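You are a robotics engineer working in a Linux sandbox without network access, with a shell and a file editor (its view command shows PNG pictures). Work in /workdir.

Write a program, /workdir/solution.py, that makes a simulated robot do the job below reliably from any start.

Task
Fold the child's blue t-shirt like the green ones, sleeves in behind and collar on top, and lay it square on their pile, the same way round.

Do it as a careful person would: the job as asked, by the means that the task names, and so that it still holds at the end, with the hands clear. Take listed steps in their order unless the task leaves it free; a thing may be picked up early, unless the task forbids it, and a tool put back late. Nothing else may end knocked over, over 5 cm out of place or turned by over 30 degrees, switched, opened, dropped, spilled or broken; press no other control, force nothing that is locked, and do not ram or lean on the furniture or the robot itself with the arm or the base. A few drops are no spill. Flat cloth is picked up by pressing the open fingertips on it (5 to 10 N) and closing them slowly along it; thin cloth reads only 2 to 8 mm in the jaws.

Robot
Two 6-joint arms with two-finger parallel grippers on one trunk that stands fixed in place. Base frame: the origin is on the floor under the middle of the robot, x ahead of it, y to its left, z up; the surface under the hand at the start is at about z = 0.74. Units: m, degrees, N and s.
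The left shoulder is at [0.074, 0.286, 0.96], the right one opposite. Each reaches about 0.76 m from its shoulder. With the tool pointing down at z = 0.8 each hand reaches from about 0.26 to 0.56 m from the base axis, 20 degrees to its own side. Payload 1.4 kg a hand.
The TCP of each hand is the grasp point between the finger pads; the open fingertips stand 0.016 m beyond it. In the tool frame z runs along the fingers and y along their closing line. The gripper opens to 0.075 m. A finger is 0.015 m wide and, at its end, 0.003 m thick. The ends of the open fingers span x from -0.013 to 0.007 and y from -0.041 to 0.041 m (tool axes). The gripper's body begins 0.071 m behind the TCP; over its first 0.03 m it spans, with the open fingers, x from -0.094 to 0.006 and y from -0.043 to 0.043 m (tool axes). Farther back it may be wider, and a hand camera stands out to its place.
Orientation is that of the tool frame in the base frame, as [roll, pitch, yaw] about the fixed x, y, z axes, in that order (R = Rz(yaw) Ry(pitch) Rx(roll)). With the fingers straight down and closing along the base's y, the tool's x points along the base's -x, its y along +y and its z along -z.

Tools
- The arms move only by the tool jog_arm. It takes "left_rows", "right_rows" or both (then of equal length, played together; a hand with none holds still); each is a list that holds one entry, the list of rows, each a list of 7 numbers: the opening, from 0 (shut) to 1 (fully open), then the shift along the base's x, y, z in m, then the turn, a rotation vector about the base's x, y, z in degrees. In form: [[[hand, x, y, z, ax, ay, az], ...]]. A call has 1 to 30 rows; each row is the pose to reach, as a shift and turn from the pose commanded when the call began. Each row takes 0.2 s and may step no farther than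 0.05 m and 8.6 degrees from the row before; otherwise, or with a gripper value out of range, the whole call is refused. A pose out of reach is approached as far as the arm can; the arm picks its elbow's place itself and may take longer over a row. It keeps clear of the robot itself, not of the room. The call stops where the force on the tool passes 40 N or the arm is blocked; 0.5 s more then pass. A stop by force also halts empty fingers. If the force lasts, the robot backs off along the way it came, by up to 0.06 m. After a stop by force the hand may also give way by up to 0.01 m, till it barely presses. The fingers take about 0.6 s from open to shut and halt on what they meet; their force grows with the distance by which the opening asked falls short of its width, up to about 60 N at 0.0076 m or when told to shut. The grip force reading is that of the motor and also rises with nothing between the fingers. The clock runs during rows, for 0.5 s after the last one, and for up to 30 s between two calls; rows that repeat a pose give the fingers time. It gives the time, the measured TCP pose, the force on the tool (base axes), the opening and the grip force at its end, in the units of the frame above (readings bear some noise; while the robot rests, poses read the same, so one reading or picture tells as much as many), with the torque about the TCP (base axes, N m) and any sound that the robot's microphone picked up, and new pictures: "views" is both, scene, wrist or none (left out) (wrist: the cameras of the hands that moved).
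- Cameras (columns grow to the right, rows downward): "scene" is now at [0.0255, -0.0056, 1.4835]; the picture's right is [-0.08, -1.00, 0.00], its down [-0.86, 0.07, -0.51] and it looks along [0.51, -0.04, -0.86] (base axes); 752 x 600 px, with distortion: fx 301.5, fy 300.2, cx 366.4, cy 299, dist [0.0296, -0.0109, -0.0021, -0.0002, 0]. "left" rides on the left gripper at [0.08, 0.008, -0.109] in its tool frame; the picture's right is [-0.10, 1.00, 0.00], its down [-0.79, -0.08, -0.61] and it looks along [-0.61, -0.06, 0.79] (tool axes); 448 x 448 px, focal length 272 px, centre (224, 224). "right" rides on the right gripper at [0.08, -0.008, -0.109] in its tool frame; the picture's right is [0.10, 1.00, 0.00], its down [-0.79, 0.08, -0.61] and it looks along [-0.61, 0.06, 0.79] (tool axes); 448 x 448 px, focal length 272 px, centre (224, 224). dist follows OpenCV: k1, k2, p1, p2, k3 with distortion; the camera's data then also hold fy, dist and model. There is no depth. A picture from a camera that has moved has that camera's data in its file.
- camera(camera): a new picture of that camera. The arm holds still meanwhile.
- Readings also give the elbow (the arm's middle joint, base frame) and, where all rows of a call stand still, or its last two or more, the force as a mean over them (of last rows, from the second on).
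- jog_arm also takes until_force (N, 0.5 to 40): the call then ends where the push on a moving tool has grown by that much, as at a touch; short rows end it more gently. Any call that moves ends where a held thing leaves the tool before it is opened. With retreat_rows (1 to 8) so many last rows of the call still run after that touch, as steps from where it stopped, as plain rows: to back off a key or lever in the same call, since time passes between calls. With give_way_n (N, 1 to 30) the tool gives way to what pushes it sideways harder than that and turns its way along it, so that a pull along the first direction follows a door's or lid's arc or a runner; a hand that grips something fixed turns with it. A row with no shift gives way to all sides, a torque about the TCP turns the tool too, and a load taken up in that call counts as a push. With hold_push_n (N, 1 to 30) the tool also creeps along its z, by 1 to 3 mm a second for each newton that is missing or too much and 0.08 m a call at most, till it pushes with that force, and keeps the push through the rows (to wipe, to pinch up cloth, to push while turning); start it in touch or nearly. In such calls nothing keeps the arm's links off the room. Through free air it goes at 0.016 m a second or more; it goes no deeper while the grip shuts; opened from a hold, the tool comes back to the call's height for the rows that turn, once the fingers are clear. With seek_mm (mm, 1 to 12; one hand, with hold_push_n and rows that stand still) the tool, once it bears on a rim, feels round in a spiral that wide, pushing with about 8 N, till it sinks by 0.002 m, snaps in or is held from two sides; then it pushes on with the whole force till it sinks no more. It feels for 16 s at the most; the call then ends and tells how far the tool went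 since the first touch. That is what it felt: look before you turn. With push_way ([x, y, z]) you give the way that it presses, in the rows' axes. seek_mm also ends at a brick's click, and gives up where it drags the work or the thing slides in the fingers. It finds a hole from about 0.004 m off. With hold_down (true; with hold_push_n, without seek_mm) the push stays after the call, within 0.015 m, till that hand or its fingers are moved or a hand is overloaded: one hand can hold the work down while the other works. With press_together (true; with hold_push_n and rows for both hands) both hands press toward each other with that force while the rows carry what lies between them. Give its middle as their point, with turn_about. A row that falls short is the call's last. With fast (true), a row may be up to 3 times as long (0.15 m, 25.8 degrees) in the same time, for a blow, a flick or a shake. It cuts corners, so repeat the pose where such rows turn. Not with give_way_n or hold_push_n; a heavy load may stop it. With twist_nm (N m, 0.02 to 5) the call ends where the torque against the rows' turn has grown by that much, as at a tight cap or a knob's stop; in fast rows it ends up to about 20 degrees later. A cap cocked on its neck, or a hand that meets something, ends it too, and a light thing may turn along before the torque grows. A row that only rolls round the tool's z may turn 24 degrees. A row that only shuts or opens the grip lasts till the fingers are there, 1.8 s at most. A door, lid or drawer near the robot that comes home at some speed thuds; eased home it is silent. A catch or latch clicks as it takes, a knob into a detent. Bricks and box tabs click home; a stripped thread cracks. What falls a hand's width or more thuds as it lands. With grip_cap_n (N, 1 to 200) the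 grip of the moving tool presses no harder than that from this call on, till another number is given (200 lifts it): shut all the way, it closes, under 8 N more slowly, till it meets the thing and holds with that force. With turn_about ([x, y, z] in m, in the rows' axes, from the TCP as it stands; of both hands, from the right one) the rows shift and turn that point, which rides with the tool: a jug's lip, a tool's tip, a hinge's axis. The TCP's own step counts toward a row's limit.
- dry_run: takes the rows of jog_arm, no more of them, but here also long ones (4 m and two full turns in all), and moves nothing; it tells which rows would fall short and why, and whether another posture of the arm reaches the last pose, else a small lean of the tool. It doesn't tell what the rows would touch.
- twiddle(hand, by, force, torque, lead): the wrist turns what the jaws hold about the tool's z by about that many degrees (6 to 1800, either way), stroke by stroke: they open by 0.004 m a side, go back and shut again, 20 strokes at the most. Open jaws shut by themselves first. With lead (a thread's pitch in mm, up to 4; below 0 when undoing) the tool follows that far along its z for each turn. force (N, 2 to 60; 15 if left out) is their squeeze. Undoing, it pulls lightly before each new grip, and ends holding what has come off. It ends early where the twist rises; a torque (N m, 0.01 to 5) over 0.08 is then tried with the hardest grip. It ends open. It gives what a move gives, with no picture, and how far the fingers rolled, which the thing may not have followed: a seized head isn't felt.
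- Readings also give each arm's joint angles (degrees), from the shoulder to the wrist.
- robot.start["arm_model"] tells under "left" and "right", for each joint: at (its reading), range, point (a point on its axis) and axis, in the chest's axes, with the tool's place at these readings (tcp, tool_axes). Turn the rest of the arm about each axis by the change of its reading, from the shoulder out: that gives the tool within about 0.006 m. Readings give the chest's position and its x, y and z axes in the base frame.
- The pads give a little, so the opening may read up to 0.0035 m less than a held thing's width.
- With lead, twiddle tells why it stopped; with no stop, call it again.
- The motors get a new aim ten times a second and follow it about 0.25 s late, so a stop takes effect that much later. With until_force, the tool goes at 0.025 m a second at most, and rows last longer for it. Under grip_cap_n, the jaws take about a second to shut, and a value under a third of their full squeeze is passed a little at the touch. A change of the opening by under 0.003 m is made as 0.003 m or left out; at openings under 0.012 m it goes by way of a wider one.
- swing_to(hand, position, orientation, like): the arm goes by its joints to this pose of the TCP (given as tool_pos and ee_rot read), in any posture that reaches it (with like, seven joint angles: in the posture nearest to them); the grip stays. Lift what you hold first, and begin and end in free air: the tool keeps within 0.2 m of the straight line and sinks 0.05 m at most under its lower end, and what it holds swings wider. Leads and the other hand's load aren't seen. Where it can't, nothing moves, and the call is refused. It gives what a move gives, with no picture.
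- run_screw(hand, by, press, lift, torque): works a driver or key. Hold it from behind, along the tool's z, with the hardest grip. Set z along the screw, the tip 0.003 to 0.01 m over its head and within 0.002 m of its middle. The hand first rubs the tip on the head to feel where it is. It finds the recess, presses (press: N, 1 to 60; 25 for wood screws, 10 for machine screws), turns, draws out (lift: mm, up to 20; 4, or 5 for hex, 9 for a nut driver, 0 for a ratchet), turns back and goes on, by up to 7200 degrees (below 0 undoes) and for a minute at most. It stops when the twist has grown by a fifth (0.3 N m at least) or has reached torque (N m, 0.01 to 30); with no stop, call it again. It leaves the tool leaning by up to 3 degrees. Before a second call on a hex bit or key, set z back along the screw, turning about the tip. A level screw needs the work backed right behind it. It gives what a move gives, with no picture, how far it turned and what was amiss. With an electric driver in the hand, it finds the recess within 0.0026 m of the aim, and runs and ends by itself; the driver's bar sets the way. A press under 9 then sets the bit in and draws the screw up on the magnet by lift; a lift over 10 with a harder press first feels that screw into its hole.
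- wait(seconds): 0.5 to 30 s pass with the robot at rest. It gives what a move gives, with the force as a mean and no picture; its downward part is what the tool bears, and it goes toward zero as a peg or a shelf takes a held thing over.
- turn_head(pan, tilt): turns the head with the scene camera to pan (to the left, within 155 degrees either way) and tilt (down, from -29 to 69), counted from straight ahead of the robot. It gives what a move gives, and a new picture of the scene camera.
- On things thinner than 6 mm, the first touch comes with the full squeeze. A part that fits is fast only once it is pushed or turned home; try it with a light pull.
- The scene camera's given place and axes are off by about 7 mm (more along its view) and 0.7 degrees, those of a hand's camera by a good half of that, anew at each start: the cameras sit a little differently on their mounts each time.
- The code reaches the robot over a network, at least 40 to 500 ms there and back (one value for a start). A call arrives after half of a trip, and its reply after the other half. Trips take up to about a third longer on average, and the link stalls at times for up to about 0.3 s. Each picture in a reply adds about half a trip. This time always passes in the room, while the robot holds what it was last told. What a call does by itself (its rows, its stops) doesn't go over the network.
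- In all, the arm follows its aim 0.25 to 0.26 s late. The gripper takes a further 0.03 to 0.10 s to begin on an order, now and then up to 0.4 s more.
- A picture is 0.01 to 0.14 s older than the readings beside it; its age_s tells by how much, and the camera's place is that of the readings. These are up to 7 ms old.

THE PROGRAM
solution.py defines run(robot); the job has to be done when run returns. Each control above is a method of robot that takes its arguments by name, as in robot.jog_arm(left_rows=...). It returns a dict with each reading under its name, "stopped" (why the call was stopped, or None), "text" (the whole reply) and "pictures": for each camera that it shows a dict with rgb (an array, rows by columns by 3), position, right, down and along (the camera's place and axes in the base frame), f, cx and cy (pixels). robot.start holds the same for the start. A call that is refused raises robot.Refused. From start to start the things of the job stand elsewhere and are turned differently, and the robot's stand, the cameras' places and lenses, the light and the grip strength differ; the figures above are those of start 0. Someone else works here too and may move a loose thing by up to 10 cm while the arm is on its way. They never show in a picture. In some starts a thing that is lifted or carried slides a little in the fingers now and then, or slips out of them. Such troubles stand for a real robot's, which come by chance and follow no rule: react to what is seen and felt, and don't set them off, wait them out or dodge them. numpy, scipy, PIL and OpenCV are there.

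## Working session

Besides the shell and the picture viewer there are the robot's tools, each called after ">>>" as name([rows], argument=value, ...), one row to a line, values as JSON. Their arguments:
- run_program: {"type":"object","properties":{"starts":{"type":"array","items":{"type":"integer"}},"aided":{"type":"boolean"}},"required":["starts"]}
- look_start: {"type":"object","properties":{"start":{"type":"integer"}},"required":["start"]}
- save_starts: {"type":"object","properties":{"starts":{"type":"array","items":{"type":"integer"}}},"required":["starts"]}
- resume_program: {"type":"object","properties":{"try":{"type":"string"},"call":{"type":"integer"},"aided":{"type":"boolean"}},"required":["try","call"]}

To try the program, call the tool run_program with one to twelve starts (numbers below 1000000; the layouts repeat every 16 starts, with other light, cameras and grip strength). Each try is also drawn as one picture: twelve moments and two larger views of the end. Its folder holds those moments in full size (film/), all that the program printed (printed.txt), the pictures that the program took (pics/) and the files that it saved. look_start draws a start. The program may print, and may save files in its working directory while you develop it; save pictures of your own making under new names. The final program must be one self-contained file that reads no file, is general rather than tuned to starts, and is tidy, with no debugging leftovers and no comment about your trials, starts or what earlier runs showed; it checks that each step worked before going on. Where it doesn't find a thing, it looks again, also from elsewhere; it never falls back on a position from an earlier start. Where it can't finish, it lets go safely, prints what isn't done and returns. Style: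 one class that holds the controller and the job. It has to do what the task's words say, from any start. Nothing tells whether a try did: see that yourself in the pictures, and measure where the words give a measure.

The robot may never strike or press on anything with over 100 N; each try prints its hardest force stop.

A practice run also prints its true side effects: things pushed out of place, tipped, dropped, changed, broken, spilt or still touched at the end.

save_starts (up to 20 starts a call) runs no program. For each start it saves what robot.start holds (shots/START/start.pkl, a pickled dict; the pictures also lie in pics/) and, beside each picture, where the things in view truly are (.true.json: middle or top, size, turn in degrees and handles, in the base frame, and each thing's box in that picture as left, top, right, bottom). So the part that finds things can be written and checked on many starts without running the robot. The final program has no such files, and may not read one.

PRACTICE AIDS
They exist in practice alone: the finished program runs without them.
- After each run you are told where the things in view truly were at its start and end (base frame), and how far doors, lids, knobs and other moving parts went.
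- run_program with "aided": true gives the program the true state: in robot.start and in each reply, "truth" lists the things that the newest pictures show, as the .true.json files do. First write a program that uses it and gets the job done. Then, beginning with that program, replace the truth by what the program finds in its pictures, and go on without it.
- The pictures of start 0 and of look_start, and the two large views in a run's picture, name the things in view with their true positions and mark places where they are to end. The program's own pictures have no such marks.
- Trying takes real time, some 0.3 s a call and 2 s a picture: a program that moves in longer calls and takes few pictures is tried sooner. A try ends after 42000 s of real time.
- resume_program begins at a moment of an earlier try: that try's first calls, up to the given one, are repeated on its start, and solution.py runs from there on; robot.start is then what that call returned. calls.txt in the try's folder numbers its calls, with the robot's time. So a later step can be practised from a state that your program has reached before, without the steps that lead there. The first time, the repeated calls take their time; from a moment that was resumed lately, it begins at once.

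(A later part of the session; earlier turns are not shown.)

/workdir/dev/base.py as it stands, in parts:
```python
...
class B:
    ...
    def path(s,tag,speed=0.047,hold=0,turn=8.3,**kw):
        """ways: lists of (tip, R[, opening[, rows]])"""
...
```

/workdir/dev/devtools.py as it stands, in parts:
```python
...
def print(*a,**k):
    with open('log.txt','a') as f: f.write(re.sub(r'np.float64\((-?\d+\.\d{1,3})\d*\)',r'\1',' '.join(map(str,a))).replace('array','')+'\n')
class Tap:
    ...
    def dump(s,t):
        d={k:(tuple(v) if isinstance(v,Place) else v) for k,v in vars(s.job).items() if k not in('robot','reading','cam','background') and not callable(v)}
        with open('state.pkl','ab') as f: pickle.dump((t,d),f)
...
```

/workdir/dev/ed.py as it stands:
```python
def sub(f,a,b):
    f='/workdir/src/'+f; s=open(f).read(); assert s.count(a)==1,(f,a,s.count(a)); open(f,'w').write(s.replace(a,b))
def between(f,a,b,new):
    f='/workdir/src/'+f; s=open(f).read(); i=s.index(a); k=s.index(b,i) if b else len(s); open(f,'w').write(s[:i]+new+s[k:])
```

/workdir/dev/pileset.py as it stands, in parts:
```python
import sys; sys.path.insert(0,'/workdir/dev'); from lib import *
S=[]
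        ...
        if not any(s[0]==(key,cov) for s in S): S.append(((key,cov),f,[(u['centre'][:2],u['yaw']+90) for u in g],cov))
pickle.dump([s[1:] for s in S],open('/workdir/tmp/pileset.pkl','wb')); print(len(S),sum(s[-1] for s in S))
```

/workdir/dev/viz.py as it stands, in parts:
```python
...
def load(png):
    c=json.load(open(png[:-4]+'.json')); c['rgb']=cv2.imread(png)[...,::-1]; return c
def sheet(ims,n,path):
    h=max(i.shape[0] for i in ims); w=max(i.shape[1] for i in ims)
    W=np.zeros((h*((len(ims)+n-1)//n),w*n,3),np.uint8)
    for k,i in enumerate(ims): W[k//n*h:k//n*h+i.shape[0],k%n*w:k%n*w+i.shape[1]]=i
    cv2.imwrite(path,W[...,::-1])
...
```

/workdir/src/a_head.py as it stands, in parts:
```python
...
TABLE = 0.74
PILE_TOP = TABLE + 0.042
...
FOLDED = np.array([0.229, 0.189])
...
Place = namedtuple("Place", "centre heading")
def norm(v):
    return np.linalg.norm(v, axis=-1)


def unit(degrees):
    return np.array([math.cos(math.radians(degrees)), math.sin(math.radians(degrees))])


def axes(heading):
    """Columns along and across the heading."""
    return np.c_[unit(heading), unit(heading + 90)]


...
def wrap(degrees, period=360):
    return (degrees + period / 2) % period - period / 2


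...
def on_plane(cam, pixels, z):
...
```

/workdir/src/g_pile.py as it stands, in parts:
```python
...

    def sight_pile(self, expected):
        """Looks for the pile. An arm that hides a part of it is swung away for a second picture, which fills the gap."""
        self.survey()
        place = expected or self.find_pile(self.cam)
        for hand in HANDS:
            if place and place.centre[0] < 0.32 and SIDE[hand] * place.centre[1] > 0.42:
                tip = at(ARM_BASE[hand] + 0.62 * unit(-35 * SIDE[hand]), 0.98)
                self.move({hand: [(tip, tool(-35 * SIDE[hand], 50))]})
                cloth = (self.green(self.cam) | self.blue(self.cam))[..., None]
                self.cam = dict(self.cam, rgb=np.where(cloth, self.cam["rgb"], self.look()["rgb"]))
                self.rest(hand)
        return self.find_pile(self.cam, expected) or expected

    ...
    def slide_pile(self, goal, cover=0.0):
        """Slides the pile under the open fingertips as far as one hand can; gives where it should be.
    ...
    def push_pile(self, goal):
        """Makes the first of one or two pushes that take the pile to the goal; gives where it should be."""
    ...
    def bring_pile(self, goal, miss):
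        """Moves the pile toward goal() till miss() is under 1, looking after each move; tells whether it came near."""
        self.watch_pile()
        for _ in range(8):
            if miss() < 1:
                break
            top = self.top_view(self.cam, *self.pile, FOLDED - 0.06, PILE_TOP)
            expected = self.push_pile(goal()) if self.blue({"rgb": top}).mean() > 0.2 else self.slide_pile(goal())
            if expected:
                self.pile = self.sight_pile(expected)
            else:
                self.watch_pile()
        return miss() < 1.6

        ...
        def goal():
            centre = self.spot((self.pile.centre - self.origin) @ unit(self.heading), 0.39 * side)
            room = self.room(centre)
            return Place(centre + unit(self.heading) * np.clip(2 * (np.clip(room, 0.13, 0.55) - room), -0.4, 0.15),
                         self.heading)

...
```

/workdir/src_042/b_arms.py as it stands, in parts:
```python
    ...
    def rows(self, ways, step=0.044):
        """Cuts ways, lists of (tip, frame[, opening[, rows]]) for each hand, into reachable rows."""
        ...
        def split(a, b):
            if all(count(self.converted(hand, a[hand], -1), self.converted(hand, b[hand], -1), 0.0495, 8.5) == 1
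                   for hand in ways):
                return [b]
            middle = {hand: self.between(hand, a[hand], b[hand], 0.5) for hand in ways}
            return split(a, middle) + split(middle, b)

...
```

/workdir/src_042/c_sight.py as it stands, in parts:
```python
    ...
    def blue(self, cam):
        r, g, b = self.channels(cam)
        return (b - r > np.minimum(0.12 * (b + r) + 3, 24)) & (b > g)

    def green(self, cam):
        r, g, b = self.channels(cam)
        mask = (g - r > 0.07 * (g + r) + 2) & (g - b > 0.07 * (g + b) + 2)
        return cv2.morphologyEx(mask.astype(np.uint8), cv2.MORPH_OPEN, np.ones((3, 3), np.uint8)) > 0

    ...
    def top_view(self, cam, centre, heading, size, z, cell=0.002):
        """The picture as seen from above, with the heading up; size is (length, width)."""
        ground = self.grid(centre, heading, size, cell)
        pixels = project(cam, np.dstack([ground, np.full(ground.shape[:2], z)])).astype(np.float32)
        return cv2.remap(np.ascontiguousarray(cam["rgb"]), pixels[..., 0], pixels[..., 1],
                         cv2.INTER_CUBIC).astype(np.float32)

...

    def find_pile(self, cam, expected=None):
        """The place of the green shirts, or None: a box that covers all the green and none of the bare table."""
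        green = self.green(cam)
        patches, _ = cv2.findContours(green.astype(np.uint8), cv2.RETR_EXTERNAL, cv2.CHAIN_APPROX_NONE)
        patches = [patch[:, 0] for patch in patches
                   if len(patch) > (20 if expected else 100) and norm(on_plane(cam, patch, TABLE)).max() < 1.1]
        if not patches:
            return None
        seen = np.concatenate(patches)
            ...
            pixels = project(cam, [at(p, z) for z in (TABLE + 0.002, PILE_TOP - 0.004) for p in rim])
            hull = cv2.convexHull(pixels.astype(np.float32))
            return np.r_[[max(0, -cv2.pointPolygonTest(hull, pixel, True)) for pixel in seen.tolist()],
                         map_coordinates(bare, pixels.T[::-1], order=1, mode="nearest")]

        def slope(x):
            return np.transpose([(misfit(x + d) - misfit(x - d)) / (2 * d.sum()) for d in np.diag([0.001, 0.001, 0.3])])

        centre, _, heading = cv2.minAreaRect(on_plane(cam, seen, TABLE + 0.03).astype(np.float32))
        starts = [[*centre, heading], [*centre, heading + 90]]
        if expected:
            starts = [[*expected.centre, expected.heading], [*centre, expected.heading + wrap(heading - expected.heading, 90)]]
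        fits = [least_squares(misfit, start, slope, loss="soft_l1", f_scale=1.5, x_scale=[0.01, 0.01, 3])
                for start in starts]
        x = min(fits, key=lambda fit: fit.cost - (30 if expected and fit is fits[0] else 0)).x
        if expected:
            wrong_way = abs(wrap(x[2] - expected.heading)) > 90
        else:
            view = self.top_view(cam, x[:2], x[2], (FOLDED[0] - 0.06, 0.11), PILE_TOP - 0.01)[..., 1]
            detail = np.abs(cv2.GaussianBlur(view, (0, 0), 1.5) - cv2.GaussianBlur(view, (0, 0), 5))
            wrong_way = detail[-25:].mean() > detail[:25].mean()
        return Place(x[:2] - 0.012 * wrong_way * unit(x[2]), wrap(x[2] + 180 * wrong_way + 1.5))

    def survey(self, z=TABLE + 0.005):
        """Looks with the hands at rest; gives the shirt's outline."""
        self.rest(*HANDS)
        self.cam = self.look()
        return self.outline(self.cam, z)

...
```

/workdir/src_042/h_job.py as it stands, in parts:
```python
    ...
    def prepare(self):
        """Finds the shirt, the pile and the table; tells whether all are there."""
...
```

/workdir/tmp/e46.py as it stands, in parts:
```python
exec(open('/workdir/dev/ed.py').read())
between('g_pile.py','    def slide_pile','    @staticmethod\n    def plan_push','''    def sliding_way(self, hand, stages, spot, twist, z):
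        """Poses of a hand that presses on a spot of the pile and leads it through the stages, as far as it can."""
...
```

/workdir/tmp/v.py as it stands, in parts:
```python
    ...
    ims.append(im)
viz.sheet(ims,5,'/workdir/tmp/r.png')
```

```bash
cd /workdir; cat > dev/pile4.py <<'E'
import sys; sys.path.insert(0,'/workdir/dev'); from lib import *
import inspect,textwrap
src=open('/workdir/src/c_sight.py').read(); i=src.index('    def find_pile'); k=src.index('        centre, _, heading = cv2.minAreaRect(on_plane')
exec(textwrap.dedent(src[i:k]+'''        centre, _, heading = cv2.minAreaRect(on_plane(cam, seen, TABLE + 0.03).astype(np.float32))
        out=[]
        for h in (heading,heading+90):
            fit=least_squares(misfit,[*centre,h], slope, loss="soft_l1", f_scale=1.5, x_scale=[0.01, 0.01, 3]); x=fit.x
            for w in (0,1): out.append((fit.cost,x[:2]-0.012*w*unit(x[2]),wrap(x[2]+180*w)))
        return out
'''))
R=[]
for f,g,cov in load('/workdir/tmp/pileset.pkl'):
    if cov: continue
    c=load(f); out=find_pile(j,c)
    if not out: continue
    out.sort(key=lambda o:(o[2]-g[0][1]+45)%360)
    V=[j.top_view(c,o[1],o[2],(0.24,0.2),PILE_TOP-0.01) for o in out]
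    R.append((f,g,out,V))
pickle.dump(R,open('/workdir/tmp/pile4.pkl','wb'))
E
time python dev/pile4.py; python - <<'E'
import sys; sys.path.insert(0,'/workdir/dev'); from lib import *
R=load('/workdir/tmp/pile4.pkl'); rows=[]
for f,g,out,V in R:
    d=[]
    for v in V:
        view=v[15:-15,22:-22,1]; det=np.abs(cv2.GaussianBlur(view,(0,0),1.5)-cv2.GaussianBlur(view,(0,0),5)); d.append(np.log(det[:25].mean()/det[-25:].mean()))
    rows.append((out[1][0]-out[0][0],out[0][0],d[0],d[1],wrap(out[0][2]-g[0][1]),1000*norm(out[0][1]-g[0][0]),1000*norm(np.subtract(g[0][0],g[1][0])),f[14:32]))
for r in sorted(rows)[:25]: print(np.array(r[:-1]),r[-1])
print(); 
for r in sorted(rows,key=lambda r:r[2])[:25]: print(np.array(r[:-1]),r[-1])
print(np.percentile([r[:-1] for r in rows],[10,50,90],axis=0))
viz.sheet([np.clip(r[3][0]*1.6,0,255).astype(np.uint8) for r in R[::3]],18,'/workdir/tmp/r.png')
E
```

```text
[-1045.915  2897.95      0.615    -0.307   -40.327    94.119    98.112] 043_start17/p099_s
[-867.63  1837.572    0.476    0.106   14.141   73.558  137.295] 043_start94/p037_s
[-805.867 2060.069    0.703   -0.01     0.426   90.157  184.545] 043_start94/p050_s
[-769.883 2039.783    0.463   -0.005    0.64    99.439  195.489] 043_start94/p054_s
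[-764.042 1962.831    0.32     0.012    1.086   90.817  185.952] 043_start94/p056_s
[-610.27  1204.067    0.203    0.305  -18.077   49.516  113.952] 043_start85/p061_s
[-509.093  604.946    0.472   -1.015   11.29    43.062   67.742] 043_start94/p035_s
[-467.64  1622.53     0.878    0.372    9.469   55.769   36.77 ] 043_start17/p072_s
[-395.794  684.093    0.275    0.332  -15.57    42.662   82.873] 043_start85/p059_s
[-391.072 1428.704    1.763    1.431   -6.011   55.067    8.062] 045_start81/p014_s
[-383.722 1357.729    1.853    1.479  -13.014   46.896    7.211] 045_start81/p032_s
[-373.004 1342.02     1.797    1.513  -13.105   44.997    7.81 ] 045_start81/p029_s
[-332.405 1296.726    1.825    1.469  -11.739   43.333    6.708] 045_start81/p026_s
[-323.081 1443.884    1.277    1.336  -13.627   44.261    6.708] 045_start81/p011_s
[-275.574 1274.334    1.691    1.289   -7.754   40.386    6.708] 045_start81/p023_s
[-227.061 2287.116   -0.198    0.444    1.486   32.345    7.81 ] 043_start81/p064_s
[-192.691 1250.309    1.329    1.196   -1.627   36.888    5.385] 045_start81/p008_s
[-49.735 525.223  -0.032  -0.45   11.922  32.027  44.777] 043_start21/p038_s
[-41.083 518.92    0.311  -0.404   9.78   29.501  43.863] 043_start21/p030_s
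[ -9.815 503.305   0.718  -0.026   5.042  24.724  43.012] 043_start21/p028_s
[  0.002 482.78   -0.29   -0.29   17.155  30.935  44.294] 043_start21/p046_s
[  0.011 581.917   1.326   1.324  24.699  44.402  67.268] 043_start17/p092_s
[   0.017 1759.262    1.724    1.725   36.467   47.166   97.949] 043_start17/p102_s
[   2.582 2255.611   -0.249   -0.337    0.39    45.196   11.662] 043_start81/p049_s
[  5.608 402.636   0.564   1.62    7.907  25.846  40.497] 043_start81/p041_s

[1044.289 1212.806   -1.471   -0.63     2.214   16.216    4.123] 043_start17/p055_s
[515.867 470.426  -1.362  -1.141  -4.677  33.229 115.434] 043_start81/p089_s
[410.878 124.96   -1.35   -0.187   0.616  12.487   5.099] 043_start81/p061_s
[596.512 200.319  -1.332  -0.348   3.968  11.505   2.236] 043_start17/p044_s
[746.964 431.06   -1.314  -0.021   3.479  13.779  10.198] 043_start17/p046_s
[477.037 483.782  -1.286  -0.101 -12.908  20.296   8.246] 043_start17/p041_s
[267.144 157.742  -1.162  -0.724   1.564  23.723  63.285] 043_start81/p094_s
[582.04  408.249  -0.93   -1.005  -4.507  27.666 105.152] 043_start81/p077_s
[592.313 398.715  -0.892  -1.011  -4.606  27.566 105.688] 043_start81/p083_s
[ 225.34  1379.349   -0.855    0.288  -12.657   22.577   39.051] 043_start17/p078_s
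[1165.96  1981.94    -0.634    0.258    8.751   26.097    6.708] 043_start17/p052_s
[ 594.738 2044.527   -0.606   -0.41    24.749   51.185   35.384] 043_start81/p043_s
[164.544 917.314  -0.477   0.543   6.293  17.856   3.162] 045_start81/p017_s
[  0.002 482.78   -0.29   -0.29   17.155  30.935  44.294] 043_start21/p046_s
[627.72  847.727  -0.279   0.583  -5.315  21.93    3.   ] 043_start17/p049_s
[141.837 913.028  -0.276   0.459   1.854  15.229   3.162] 045_start81/p035_s
[   2.582 2255.611   -0.249   -0.337    0.39    45.196   11.662] 043_start81/p049_s
[ 689.163 1245.756   -0.245   -0.026  -11.639   34.227    5.099] 043_start17/p058_s
[949.771 476.123  -0.212  -0.5    16.444  30.483  45.88 ] 043_start21/p044_s
[-227.061 2287.116   -0.198    0.444    1.486   32.345    7.81 ] 043_start81/p064_s
[187.505 994.054  -0.194   0.615   5.404  15.626   3.162] 045_start81/p038_s
[ 668.415 1105.396   -0.169   -0.549   -5.888   43.046   10.05 ] 043_start81/p070_s
[246.27  458.425  -0.152   1.636 -18.621  13.025  12.649] 043_start85/p091_s
[379.077 545.064  -0.121   1.495 -23.465  10.028  18.028] 043_start85/p103_s
[ 436.87  1284.132   -0.121    0.431  -18.771   29.646    3.162] 042_start81/p001_s
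[[   0.015  270.104   -0.157   -0.548   -8.273    8.359    2.236]
 [ 340.922  429.974    0.731    1.378   -1.818   15.611    7.211]
 [ 626.215 1287.91     0.932    1.708    6.769   44.066   45.108]]
real	0m21.930s
user	0m20.266s
sys	0m1.899s
```

View /workdir/tmp/r.png

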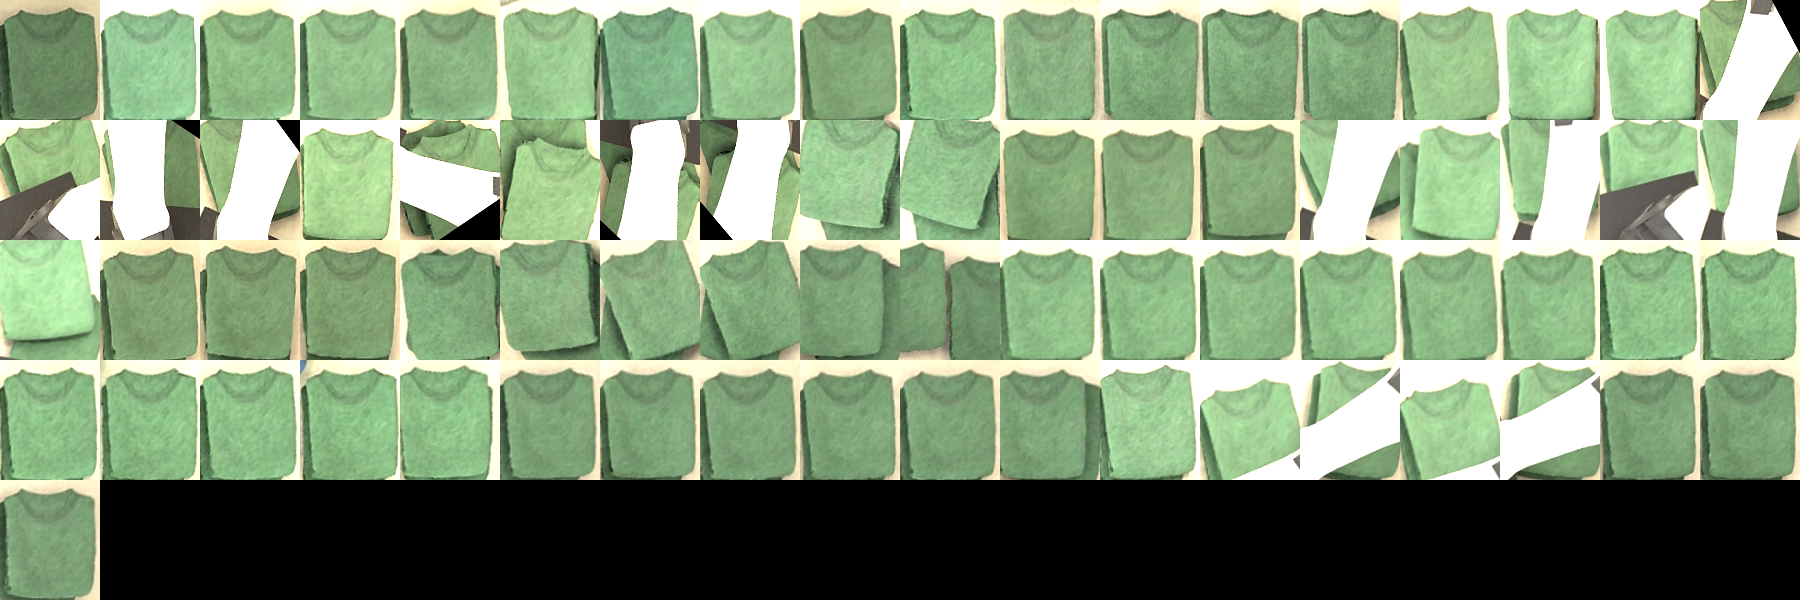

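```bash
cd /workdir; cat > dev/pile5.py <<'E'
import sys; sys.path.insert(0,'/workdir/dev'); from lib import *
R=load('/workdir/tmp/pile4.pkl'); R=[r for r in R if r[1][0][0][0]>0.3 or r[1][0][0][1]>-0.35]
C=[load(r[0]) for r in R]
V=[[np.log(np.maximum(j.top_view(c,o[1]+0.07*unit(o[2]),o[2],(0.09,0.13),PILE_TOP-0.01)[...,1],1)) for o in r[2]] for r,c in zip(R,C)]
m=np.median([v[0]-np.median(v[0]) for v in V],axis=0); cv2.imwrite('/workdir/tmp/r.png',cv2.resize(np.clip(128+m*600,0,255).astype(np.uint8),None,fx=8,fy=8,interpolation=0))
for shape,cen,ax,th in [((22,51),(25,-5),(28,20),5),((20,51),(25,-10),(28,21),5),((18,45),(22,-12),(28,22),5),((16,41),(20,-14),(28,22),5),((16,41),(20,-14),(28,22),3),((16,41),(20,-14),(28,22),7),((20,45),(22,-12),(28,22),7)]:
    arc=cv2.ellipse(np.zeros(shape,np.float32),cen,ax,0,0,180,-1,th)
    S=np.array([[cv2.matchTemplate(x,arc,cv2.TM_CCOEFF_NORMED).max() for x in v] for v in V])
    same=np.array([[abs(wrap(o[2]-r[1][0][1]))<45 for o in r[2]] for r in R])
    good=np.where(same,S,-1).max(1); bad=np.where(same,-1,S).max(1)
    cost=np.array([[o[0] for o in r[2]] for r in R]); T=S-0.2*np.log(cost); mg=np.where(same,T,-9).max(1)-np.where(same,-9,T).max(1)
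    print(shape,cen,ax,th,len(R),np.percentile(good,[0,5,50]),np.percentile(bad,[50,95,100]),(good<bad).sum(),(mg<0).sum(),np.sort(mg)[:14])
for k in np.argsort(mg)[:14]: print(R[k][0][14:32],R[k][1],S[k],cost[k])
E
python dev/pile5.py
```

```text
(22, 51) (25, -5) (28, 20) 5 177 [0.157 0.274 0.61 ] [0.461 0.514 0.567] 16 16 [-0.285 -0.257 -0.242 -0.196 -0.175 -0.165 -0.136 -0.126 -0.117 -0.079 -0.073 -0.066 -0.024 -0.018]
(20, 51) (25, -10) (28, 21) 5 177 [0.123 0.325 0.682] [0.46  0.528 0.605] 17 15 [-0.247 -0.241 -0.215 -0.184 -0.167 -0.159 -0.154 -0.151 -0.133 -0.11  -0.094 -0.061 -0.054 -0.053]
(18, 45) (22, -12) (28, 22) 5 177 [0.234 0.45  0.719] [0.541 0.598 0.65 ] 13 9 [-0.21  -0.209 -0.173 -0.17  -0.159 -0.115 -0.087 -0.082 -0.015  0.015  0.025  0.032  0.042  0.058]
(16, 41) (20, -14) (28, 22) 5 177 [0.186 0.516 0.739] [0.614 0.677 0.712] 13 7 [-0.395 -0.34  -0.304 -0.284 -0.049 -0.037 -0.028  0.023  0.024  0.034  0.034  0.054  0.054  0.077]
(16, 41) (20, -14) (28, 22) 3 177 [0.187 0.468 0.66 ] [0.57  0.622 0.677] 19 11 [-0.328 -0.327 -0.318 -0.267 -0.115 -0.086 -0.026 -0.026 -0.02  -0.013 -0.001  0.009  0.009  0.011]
(16, 41) (20, -14) (28, 22) 7 177 [0.177 0.53  0.758] [0.596 0.678 0.727] 10 7 [-0.402 -0.318 -0.291 -0.254 -0.021 -0.019 -0.014  0.015  0.071  0.073  0.074  0.076  0.077  0.083]
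(20, 45) (22, -12) (28, 22) 7 177 [0.168 0.437 0.767] [0.565 0.646 0.702] 15 10 [-0.322 -0.273 -0.217 -0.208 -0.148 -0.127 -0.036 -0.027 -0.023 -0.002  0.005  0.02   0.031  0.032]
043_start94/p054_s [([0.466, -0.532], 18.0), ([0.42, -0.342], 24.0)] [0.168 0.396 0.152 0.24 ] [2039.783 1269.9   2039.783 1269.9  ]
043_start94/p056_s [([0.465, -0.544], 13.0), ([0.432, -0.361], 19.0)] [0.187 0.361 0.156 0.211] [1962.831 1198.789 1962.831 1198.789]
043_start94/p050_s [([0.434, -0.422], 16.0), ([0.398, -0.241], 20.0)] [0.19  0.307 0.194 0.266] [2060.069 1254.202 2060.069 1254.202]
043_start94/p035_s [([0.4, -0.273], -4.0), ([0.41, -0.34], 6.0)] [0.771 0.436 0.32  0.611] [604.946  95.854 604.946  95.854]
043_start81/p089_s [([0.339, -0.355], 16.0), ([0.245, -0.422], -7.0)] [0.393 0.379 0.541 0.274] [470.426 986.293 470.426 986.293]
043_start94/p037_s [([0.401, -0.203], -2.0), ([0.41, -0.34], 6.0)] [0.23  0.147 0.357 0.069] [1837.572  969.941 1837.572  969.941]
042_start85/p098_s [([0.478, 0.609], 73.0), ([0.477, 0.631], 72.0)] [0.452 0.564 0.176 0.207] [471.145 689.906 471.145 689.906]
043_start17/p090_s [([0.391, -0.485], 90.0), ([0.367, -0.436], 104.0)] [0.351 0.405 0.377 0.138] [ 355.425 1364.724  355.425 1364.724]
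043_start81/p041_s [([0.343, -0.498], -41.0), ([0.365, -0.464], -30.0)] [0.613 0.639 0.25  0.149] [402.636 408.244 402.636 408.244]
043_start81/p083_s [([0.334, -0.365], 12.0), ([0.245, -0.422], -7.0)] [0.559 0.346 0.561 0.283] [398.715 991.028 398.715 991.028]
043_start17/p092_s [([0.376, -0.385], 66.0), ([0.363, -0.319], 89.0)] [0.301 0.302 0.295 0.297] [581.917 581.928 581.917 581.928]
043_start17/p094_s [([0.388, -0.437], 74.0), ([0.365, -0.374], 97.0)] [0.306 0.359 0.286 0.184] [ 528.31  1431.279  528.31  1431.279]
043_start85/p103_s [([0.369, 0.219], 93.0), ([0.354, 0.209], 59.0)] [0.452 0.527 0.267 0.263] [545.064 924.141 545.064 924.141]
043_start81/p077_s [([0.335, -0.365], 12.0), ([0.246, -0.421], -7.0)] [0.598 0.369 0.566 0.282] [408.249 990.289 408.249 990.289]
```

```bash
cd /workdir; cp -r src src_045; python - <<'E'
exec(open('dev/ed.py').read())
between('c_sight.py','        centre, _, heading = cv2.minAreaRect(on_plane(cam, seen','    def survey(','''        def fit(centre, heading):
            return least_squares(misfit, [*centre, heading], slope, loss="soft_l1", f_scale=1.5, x_scale=[0.01, 0.01, 3])

        centre, _, heading = cv2.minAreaRect(on_plane(cam, seen, TABLE + 0.03).astype(np.float32))
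        if expected and self.is_loaded(cam, expected):
            stayed, moved = fit(*expected), fit(centre, expected.heading + wrap(heading - expected.heading, 90))
            x = stayed.x if stayed.cost < moved.cost + 30 else moved.x
            return Place(x[:2], wrap(x[2] + 1.5))
        options = []
        for found, back in itertools.product((fit(centre, heading), fit(centre, heading + 90)), (0, 1)):
            place = Place(found.x[:2] - 0.012 * back * unit(found.x[2]), wrap(found.x[2] + 180 * back + 1.5))
            as_expected = unit(place.heading) @ unit(expected.heading) if expected else 0
            options.append((self.collar(cam, place) - 0.2 * math.log(found.cost + 50) + 0.1 * as_expected, place))
        return max(options, key=lambda option: option[0])[1]

    def collar(self, cam, place):
        """How clearly the dark arc of a collar shows where a pile at that place would have it."""
        view = self.top_view(cam, place.centre + 0.07 * unit(place.heading), place.heading, (0.09, 0.13), PILE_TOP - 0.01)
        arc = cv2.ellipse(np.zeros((16, 41), np.float32), (20, -14), (28, 22), 0, 0, 180, -1, 7)
        on_cloth = cv2.matchTemplate(np.float32(self.green({"rgb": view})), np.ones_like(arc), cv2.TM_CCORR) / arc.size
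        match = cv2.matchTemplate(np.log(np.maximum(view[..., 1], 1)), arc, cv2.TM_CCOEFF_NORMED)
        return (match * on_cloth).max()

    def is_loaded(self, cam, place):
        """Whether the blue shirt lies on a pile at that place."""
        return self.blue({"rgb": self.top_view(cam, *place, FOLDED - 0.06, PILE_TOP)}).mean() > 0.2

''')
sub('g_pile.py','''            top = self.top_view(self.cam, *self.pile, FOLDED - 0.06, PILE_TOP)
            expected = self.push_pile(goal()) if self.blue({"rgb": top}).mean() > 0.2 else self.slide_pile(goal())
''','''            expected = self.push_pile(goal()) if self.is_loaded(self.cam, self.pile) else self.slide_pile(goal())
''')
E
cat > dev/pile6.py <<'E'
import sys; sys.path.insert(0,'/workdir/dev'); from lib import *
import os
E=[]
for f,g,cov in load('/workdir/tmp/pileset.pkl'):
    if cov or norm(np.subtract(g[0][0],g[1][0]))>0.03: continue
    c=load(f); n=int(f.split('/')[-1][1:4]); comp=False
    if g[0][0][0]<0.32 and g[0][0][1]<-0.42:
        f2=os.path.dirname(f)+f'/p{n+1:03d}_scene_sight_pile.pkl'
        if 'sight_pile' not in f or not os.path.exists(f2): continue
        c=dict(c,rgb=np.where((j.green(c)|j.blue(c))[...,None],c['rgb'],load(f2)['rgb'])); comp=True
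    p=j.find_pile(c)
    if p is None: print('none',f); continue
    e=wrap(p.heading-g[0][1]); E.append([*((p.centre-g[0][0])@axes(g[0][1])*1000),e])
    if abs(e)>8 or comp: print(f[14:],g,p,comp,np.array([j.collar(c,Place(p.centre,p.heading+k)) for k in(0,90,180,270)]))
print(len(E),np.percentile(E,[5,50,95],axis=0))
for f in sorted(glob.glob('/workdir/runs/04[02]*/p*prepare.pkl')):
    c=load(f); p=j.find_pile(c); print(f[14:26],c['pile'],round(p.heading),np.array([j.collar(c,Place(p.centre,p.heading+k)) for k in(0,90,180,270)]))
E
python dev/pile6.py
```

```text
043_start17/p041_scene_sight_pile.pkl [([0.188, -0.469], -9.0), ([0.19, -0.461], -5.0)] Place(centre=array([ 0.181, -0.457]), heading=np.float64(-11.08056196607265)) True [0.688 0.345 0.042 0.169]
043_start17/p046_scene_sight_pile.pkl [([0.178, -0.467], -41.0), ([0.188, -0.465], -35.0)] Place(centre=array([ 0.17 , -0.457]), heading=np.float64(-37.01862536619967)) True [0.714 0.344 0.    0.087]
043_start17/p049_scene_sight_pile.pkl [([0.072, -0.56], -79.0), ([0.075, -0.56], -74.0)] Place(centre=array([ 0.086, -0.543]), heading=np.float64(-83.79777492741908)) True [0.6   0.243 0.158 0.405]
043_start17/p052_scene_sight_pile.pkl [([0.169, -0.56], -62.0), ([0.166, -0.566], -59.0)] Place(centre=array([ 0.166, -0.544]), heading=np.float64(-58.8766706866968)) True [0.691 0.372 0.216 0.366]
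043_start17/p055_scene_sight_pile.pkl [([0.195, -0.543], -50.0), ([0.196, -0.547], -47.0)] Place(centre=array([ 0.189, -0.528]), heading=np.float64(-47.762901162807964)) True [0.723 0.468 0.153 0.275]
043_start17/p058_scene_sight_pile.pkl [([0.136, -0.612], -53.0), ([0.135, -0.617], -50.0)] Place(centre=array([ 0.147, -0.616]), heading=np.float64(-56.11421458127279)) True [0.648 0.323 0.384 0.255]
043_start21/p064_scene_sight_pile.pkl [([0.545, 0.569], -35.0), ([0.521, 0.585], -24.0)] Place(centre=array([0.53 , 0.591]), heading=np.float64(-24.503389709952785)) False [0.709 0.233 0.491 0.411]
043_start81/p046_scene_sight_pile.pkl [([0.223, -0.62], -71.0), ([0.226, -0.631], -60.0)] Place(centre=array([ 0.232, -0.611]), heading=np.float64(-65.71110221089674)) True [0.68  0.547 0.365 0.258]
043_start81/p049_scene_sight_pile.pkl [([0.16, -0.636], -69.0), ([0.166, -0.646], -61.0)] Place(centre=array([ 0.171, -0.631]), heading=np.float64(-61.49196792760506)) True [0.724 0.534 0.362 0.31 ]
043_start81/p064_scene_sight_pile.pkl [([0.055, -0.602], -74.0), ([0.06, -0.608], -67.0)] Place(centre=array([ 0.068, -0.585]), heading=np.float64(-74.56510764260992)) True [0.363 0.351 0.18  0.217]
043_start81/p067_scene_sight_pile.pkl [([0.036, -0.605], -80.0), ([0.042, -0.609], -74.0)] Place(centre=array([ 0.05 , -0.589]), heading=np.float64(-80.18425101545768)) True [0.318 0.373 0.278 0.214]
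043_start81/p070_scene_sight_pile.pkl [([0.134, -0.614], -65.0), ([0.135, -0.624], -60.0)] Place(centre=array([ 0.137, -0.592]), heading=np.float64(-65.07605771425972)) True [0.782 0.396 0.315 0.305]
043_start81/p097_scene_sight_pile.pkl [([0.166, -0.627], -39.0), ([0.156, -0.615], -39.0)] Place(centre=array([ 0.169, -0.614]), heading=np.float64(-42.26274112054347)) True [0.684 0.395 0.489 0.251]
043_start85/p091_scene_sight_pile.pkl [([0.565, 0.586], 68.0), ([0.553, 0.582], 37.0)] Place(centre=array([0.555, 0.595]), heading=np.float64(50.878893411189836)) False [0.643 0.236 0.156 0.184]
043_start85/p094_scene_sight_pile.pkl [([0.563, 0.585], 67.0), ([0.552, 0.581], 37.0)] Place(centre=array([0.554, 0.594]), heading=np.float64(51.22740822080911)) False [0.601 0.254 0.173 0.196]
043_start85/p096_scene_sight_pile.pkl [([0.441, 0.253], 46.0), ([0.423, 0.261], 16.0)] Place(centre=array([0.433, 0.262]), heading=np.float64(30.99933736485923)) False [0.735 0.301 0.249 0.237]
043_start85/p098_scene_sight_pile.pkl [([0.405, 0.268], 71.0), ([0.393, 0.266], 40.0)] Place(centre=array([0.395, 0.273]), heading=np.float64(54.3150421822632)) False [0.74  0.227 0.241 0.153]
043_start85/p103_scene_sight_pile.pkl [([0.369, 0.219], 93.0), ([0.354, 0.209], 59.0)] Place(centre=array([0.36 , 0.214]), heading=np.float64(71.035127624143)) False [0.606 0.18  0.249 0.264]
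045_start81/p001_scene_sight_pile.pkl [([0.137, -0.625], -44.0), ([0.138, -0.622], -47.0)] Place(centre=array([ 0.146, -0.623]), heading=np.float64(-48.01576427348812)) True [0.749 0.425 0.285 0.264]
045_start81/p008_scene_sight_pile.pkl [([0.238, -0.611], -11.0), ([0.233, -0.609], -13.0)] Place(centre=array([ 0.251, -0.615]), heading=np.float64(-14.57075163973559)) True [0.761 0.533 0.263 0.237]
045_start81/p011_scene_sight_pile.pkl [([0.23, -0.613], 4.0), ([0.224, -0.61], 1.0)] Place(centre=array([ 0.243, -0.614]), heading=np.float64(-0.3280225729105837)) True [0.727 0.597 0.209 0.224]
045_start81/p014_scene_sight_pile.pkl [([0.233, -0.61], 9.0), ([0.226, -0.606], 6.0)] Place(centre=array([ 0.247, -0.621]), heading=np.float64(7.916460754707288)) True [0.739 0.624 0.273 0.208]
045_start81/p017_scene_sight_pile.pkl [([0.123, -0.598], -17.0), ([0.12, -0.597], -20.0)] Place(centre=array([ 0.135, -0.597]), heading=np.float64(-19.000113024316306)) True [0.695 0.524 0.441 0.236]
045_start81/p020_scene_sight_pile.pkl [([0.128, -0.611], -29.0), ([0.133, -0.604], -31.0)] Place(centre=array([ 0.14 , -0.608]), heading=np.float64(-29.89464677754586)) True [0.728 0.526 0.325 0.222]
045_start81/p023_scene_sight_pile.pkl [([0.237, -0.612], -1.0), ([0.231, -0.609], -3.0)] Place(centre=array([ 0.25 , -0.615]), heading=np.float64(-5.748758795210051)) True [0.747 0.58  0.281 0.18 ]
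045_start81/p026_scene_sight_pile.pkl [([0.236, -0.608], 5.0), ([0.23, -0.605], 2.0)] Place(centre=array([ 0.249, -0.609]), heading=np.float64(0.4459737920201121)) True [0.736 0.589 0.242 0.172]
045_start81/p029_scene_sight_pile.pkl [([0.233, -0.607], 9.0), ([0.227, -0.602], 7.0)] Place(centre=array([ 0.248, -0.616]), heading=np.float64(9.026645884329128)) True [0.704 0.621 0.353 0.156]
045_start81/p032_scene_sight_pile.pkl [([0.233, -0.608], 10.0), ([0.227, -0.604], 7.0)] Place(centre=array([ 0.248, -0.619]), heading=np.float64(9.775751046679602)) True [0.711 0.645 0.29  0.144]
045_start81/p035_scene_sight_pile.pkl [([0.122, -0.6], -15.0), ([0.119, -0.599], -18.0)] Place(centre=array([ 0.135, -0.598]), heading=np.float64(-14.602863371236708)) True [0.687 0.596 0.44  0.225]
045_start81/p038_scene_sight_pile.pkl [([0.124, -0.606], -21.0), ([0.123, -0.603], -24.0)] Place(centre=array([ 0.136, -0.604]), heading=np.float64(-23.151125870588317)) True [0.709 0.553 0.386 0.225]
169 [[-12.855 -16.356  -4.671]
 [  5.265  -2.462  -0.551]
 [ 14.633  12.122   3.928]]
040_start64/ None 16 [0.755 0.587 0.455 0.26 ]
040_start64/ (array([ 0.496, -0.512]), np.float64(15.252443580973392)) 15 [0.768 0.577 0.418 0.299]
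040_start65/ None -172 [0.387 0.045 0.431 0.004]
040_start65/ (array([ 0.118, -0.574]), np.float64(69.65455097554644)) -177 [0.418 0.008 0.401 0.009]
040_start66/ None 5 [0.745 0.529 0.279 0.252]
040_start66/ (array([ 0.498, -0.492]), np.float64(8.763235250356217)) 8 [0.733 0.569 0.256 0.319]
040_start67/ None -6 [0.795 0.452 0.361 0.33 ]
040_start67/ (array([ 0.541, -0.326]), np.float64(-8.346465658717193)) -7 [0.792 0.494 0.288 0.309]
040_start68/ None -3 [0.806 0.504 0.295 0.258]
040_start68/ (array([ 0.5  , -0.295]), np.float64(-3.192847346181111)) -3 [0.796 0.41  0.324 0.261]
040_start69/ None 74 [0.743 0.618 0.36  0.228]
040_start69/ (array([ 0.677, -0.054]), np.float64(73.92363978306057)) 74 [0.742 0.605 0.436 0.219]
040_start71/ None 3 [0.747 0.462 0.282 0.223]
040_start71/ (array([ 0.485, -0.357]), np.float64(1.862544428651887)) 2 [0.77  0.473 0.251 0.259]
040_start73/ None 0 [0.772 0.574 0.353 0.205]
040_start73/ (array([ 0.461, -0.376]), np.float64(0.37880803758034176)) 1 [0.777 0.584 0.271 0.21 ]
040_start74/ None 5 [0.764 0.568 0.434 0.332]
040_start74/ (array([ 0.459, -0.466]), np.float64(5.40101476421961)) 5 [0.769 0.577 0.431 0.27 ]
040_start75/ None 2 [0.754 0.541 0.326 0.373]
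040_start75/ (array([ 0.418, -0.473]), np.float64(0.9342887651111482)) 1 [0.778 0.54  0.284 0.363]
040_start76/ None -27 [0.758 0.57  0.287 0.276]
040_start76/ (array([ 0.542, -0.442]), np.float64(-26.828913238661585)) -27 [0.78  0.535 0.228 0.237]
040_start78/ None 11 [0.779 0.549 0.364 0.3  ]
040_start78/ (array([ 0.423, -0.475]), np.float64(11.132908875409527)) 12 [0.759 0.553 0.362 0.318]
042_start80/ (array([ 0.495, -0.512]), np.float64(14.672225207140741)) 15 [0.682 0.604 0.341 0.277]
042_start81/ (array([ 0.119, -0.574]), np.float64(68.04367566112069)) -175 [0.434 0.004 0.414 0.01 ]
042_start82/ (array([ 0.494, -0.491]), np.float64(7.407068460500909)) 8 [0.78  0.631 0.374 0.279]
042_start83/ (array([ 0.538, -0.325]), np.float64(-7.285519128705118)) -8 [0.697 0.478 0.343 0.273]
042_start84/ (array([ 0.498, -0.296]), np.float64(-3.609372287348606)) -4 [0.76  0.462 0.279 0.234]
042_start85/ (array([ 0.677, -0.053]), np.float64(74.72596534055276)) 75 [0.67  0.628 0.394 0.202]
042_start86/ (array([ 0.513, -0.41 ]), np.float64(-16.50732482320518)) -16 [0.798 0.543 0.335 0.291]
042_start88/ (array([ 0.509, -0.498]), np.float64(-5.4689980462731)) -5 [0.786 0.516 0.254 0.321]
042_start89/ (array([ 0.461, -0.382]), np.float64(1.4021927692116378)) 3 [0.629 0.489 0.333 0.218]
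042_start93/ (array([ 0.549, -0.218]), np.float64(20.636958587882248)) 21 [0.754 0.477 0.356 0.269]
042_start94/ (array([ 0.419, -0.475]), np.float64(12.18526477632858)) 13 [0.729 0.555 0.252 0.235]
042_start95/ (array([ 0.506, -0.484]), np.float64(18.577185260687116)) 18 [0.734 0.619 0.277 0.309]
```

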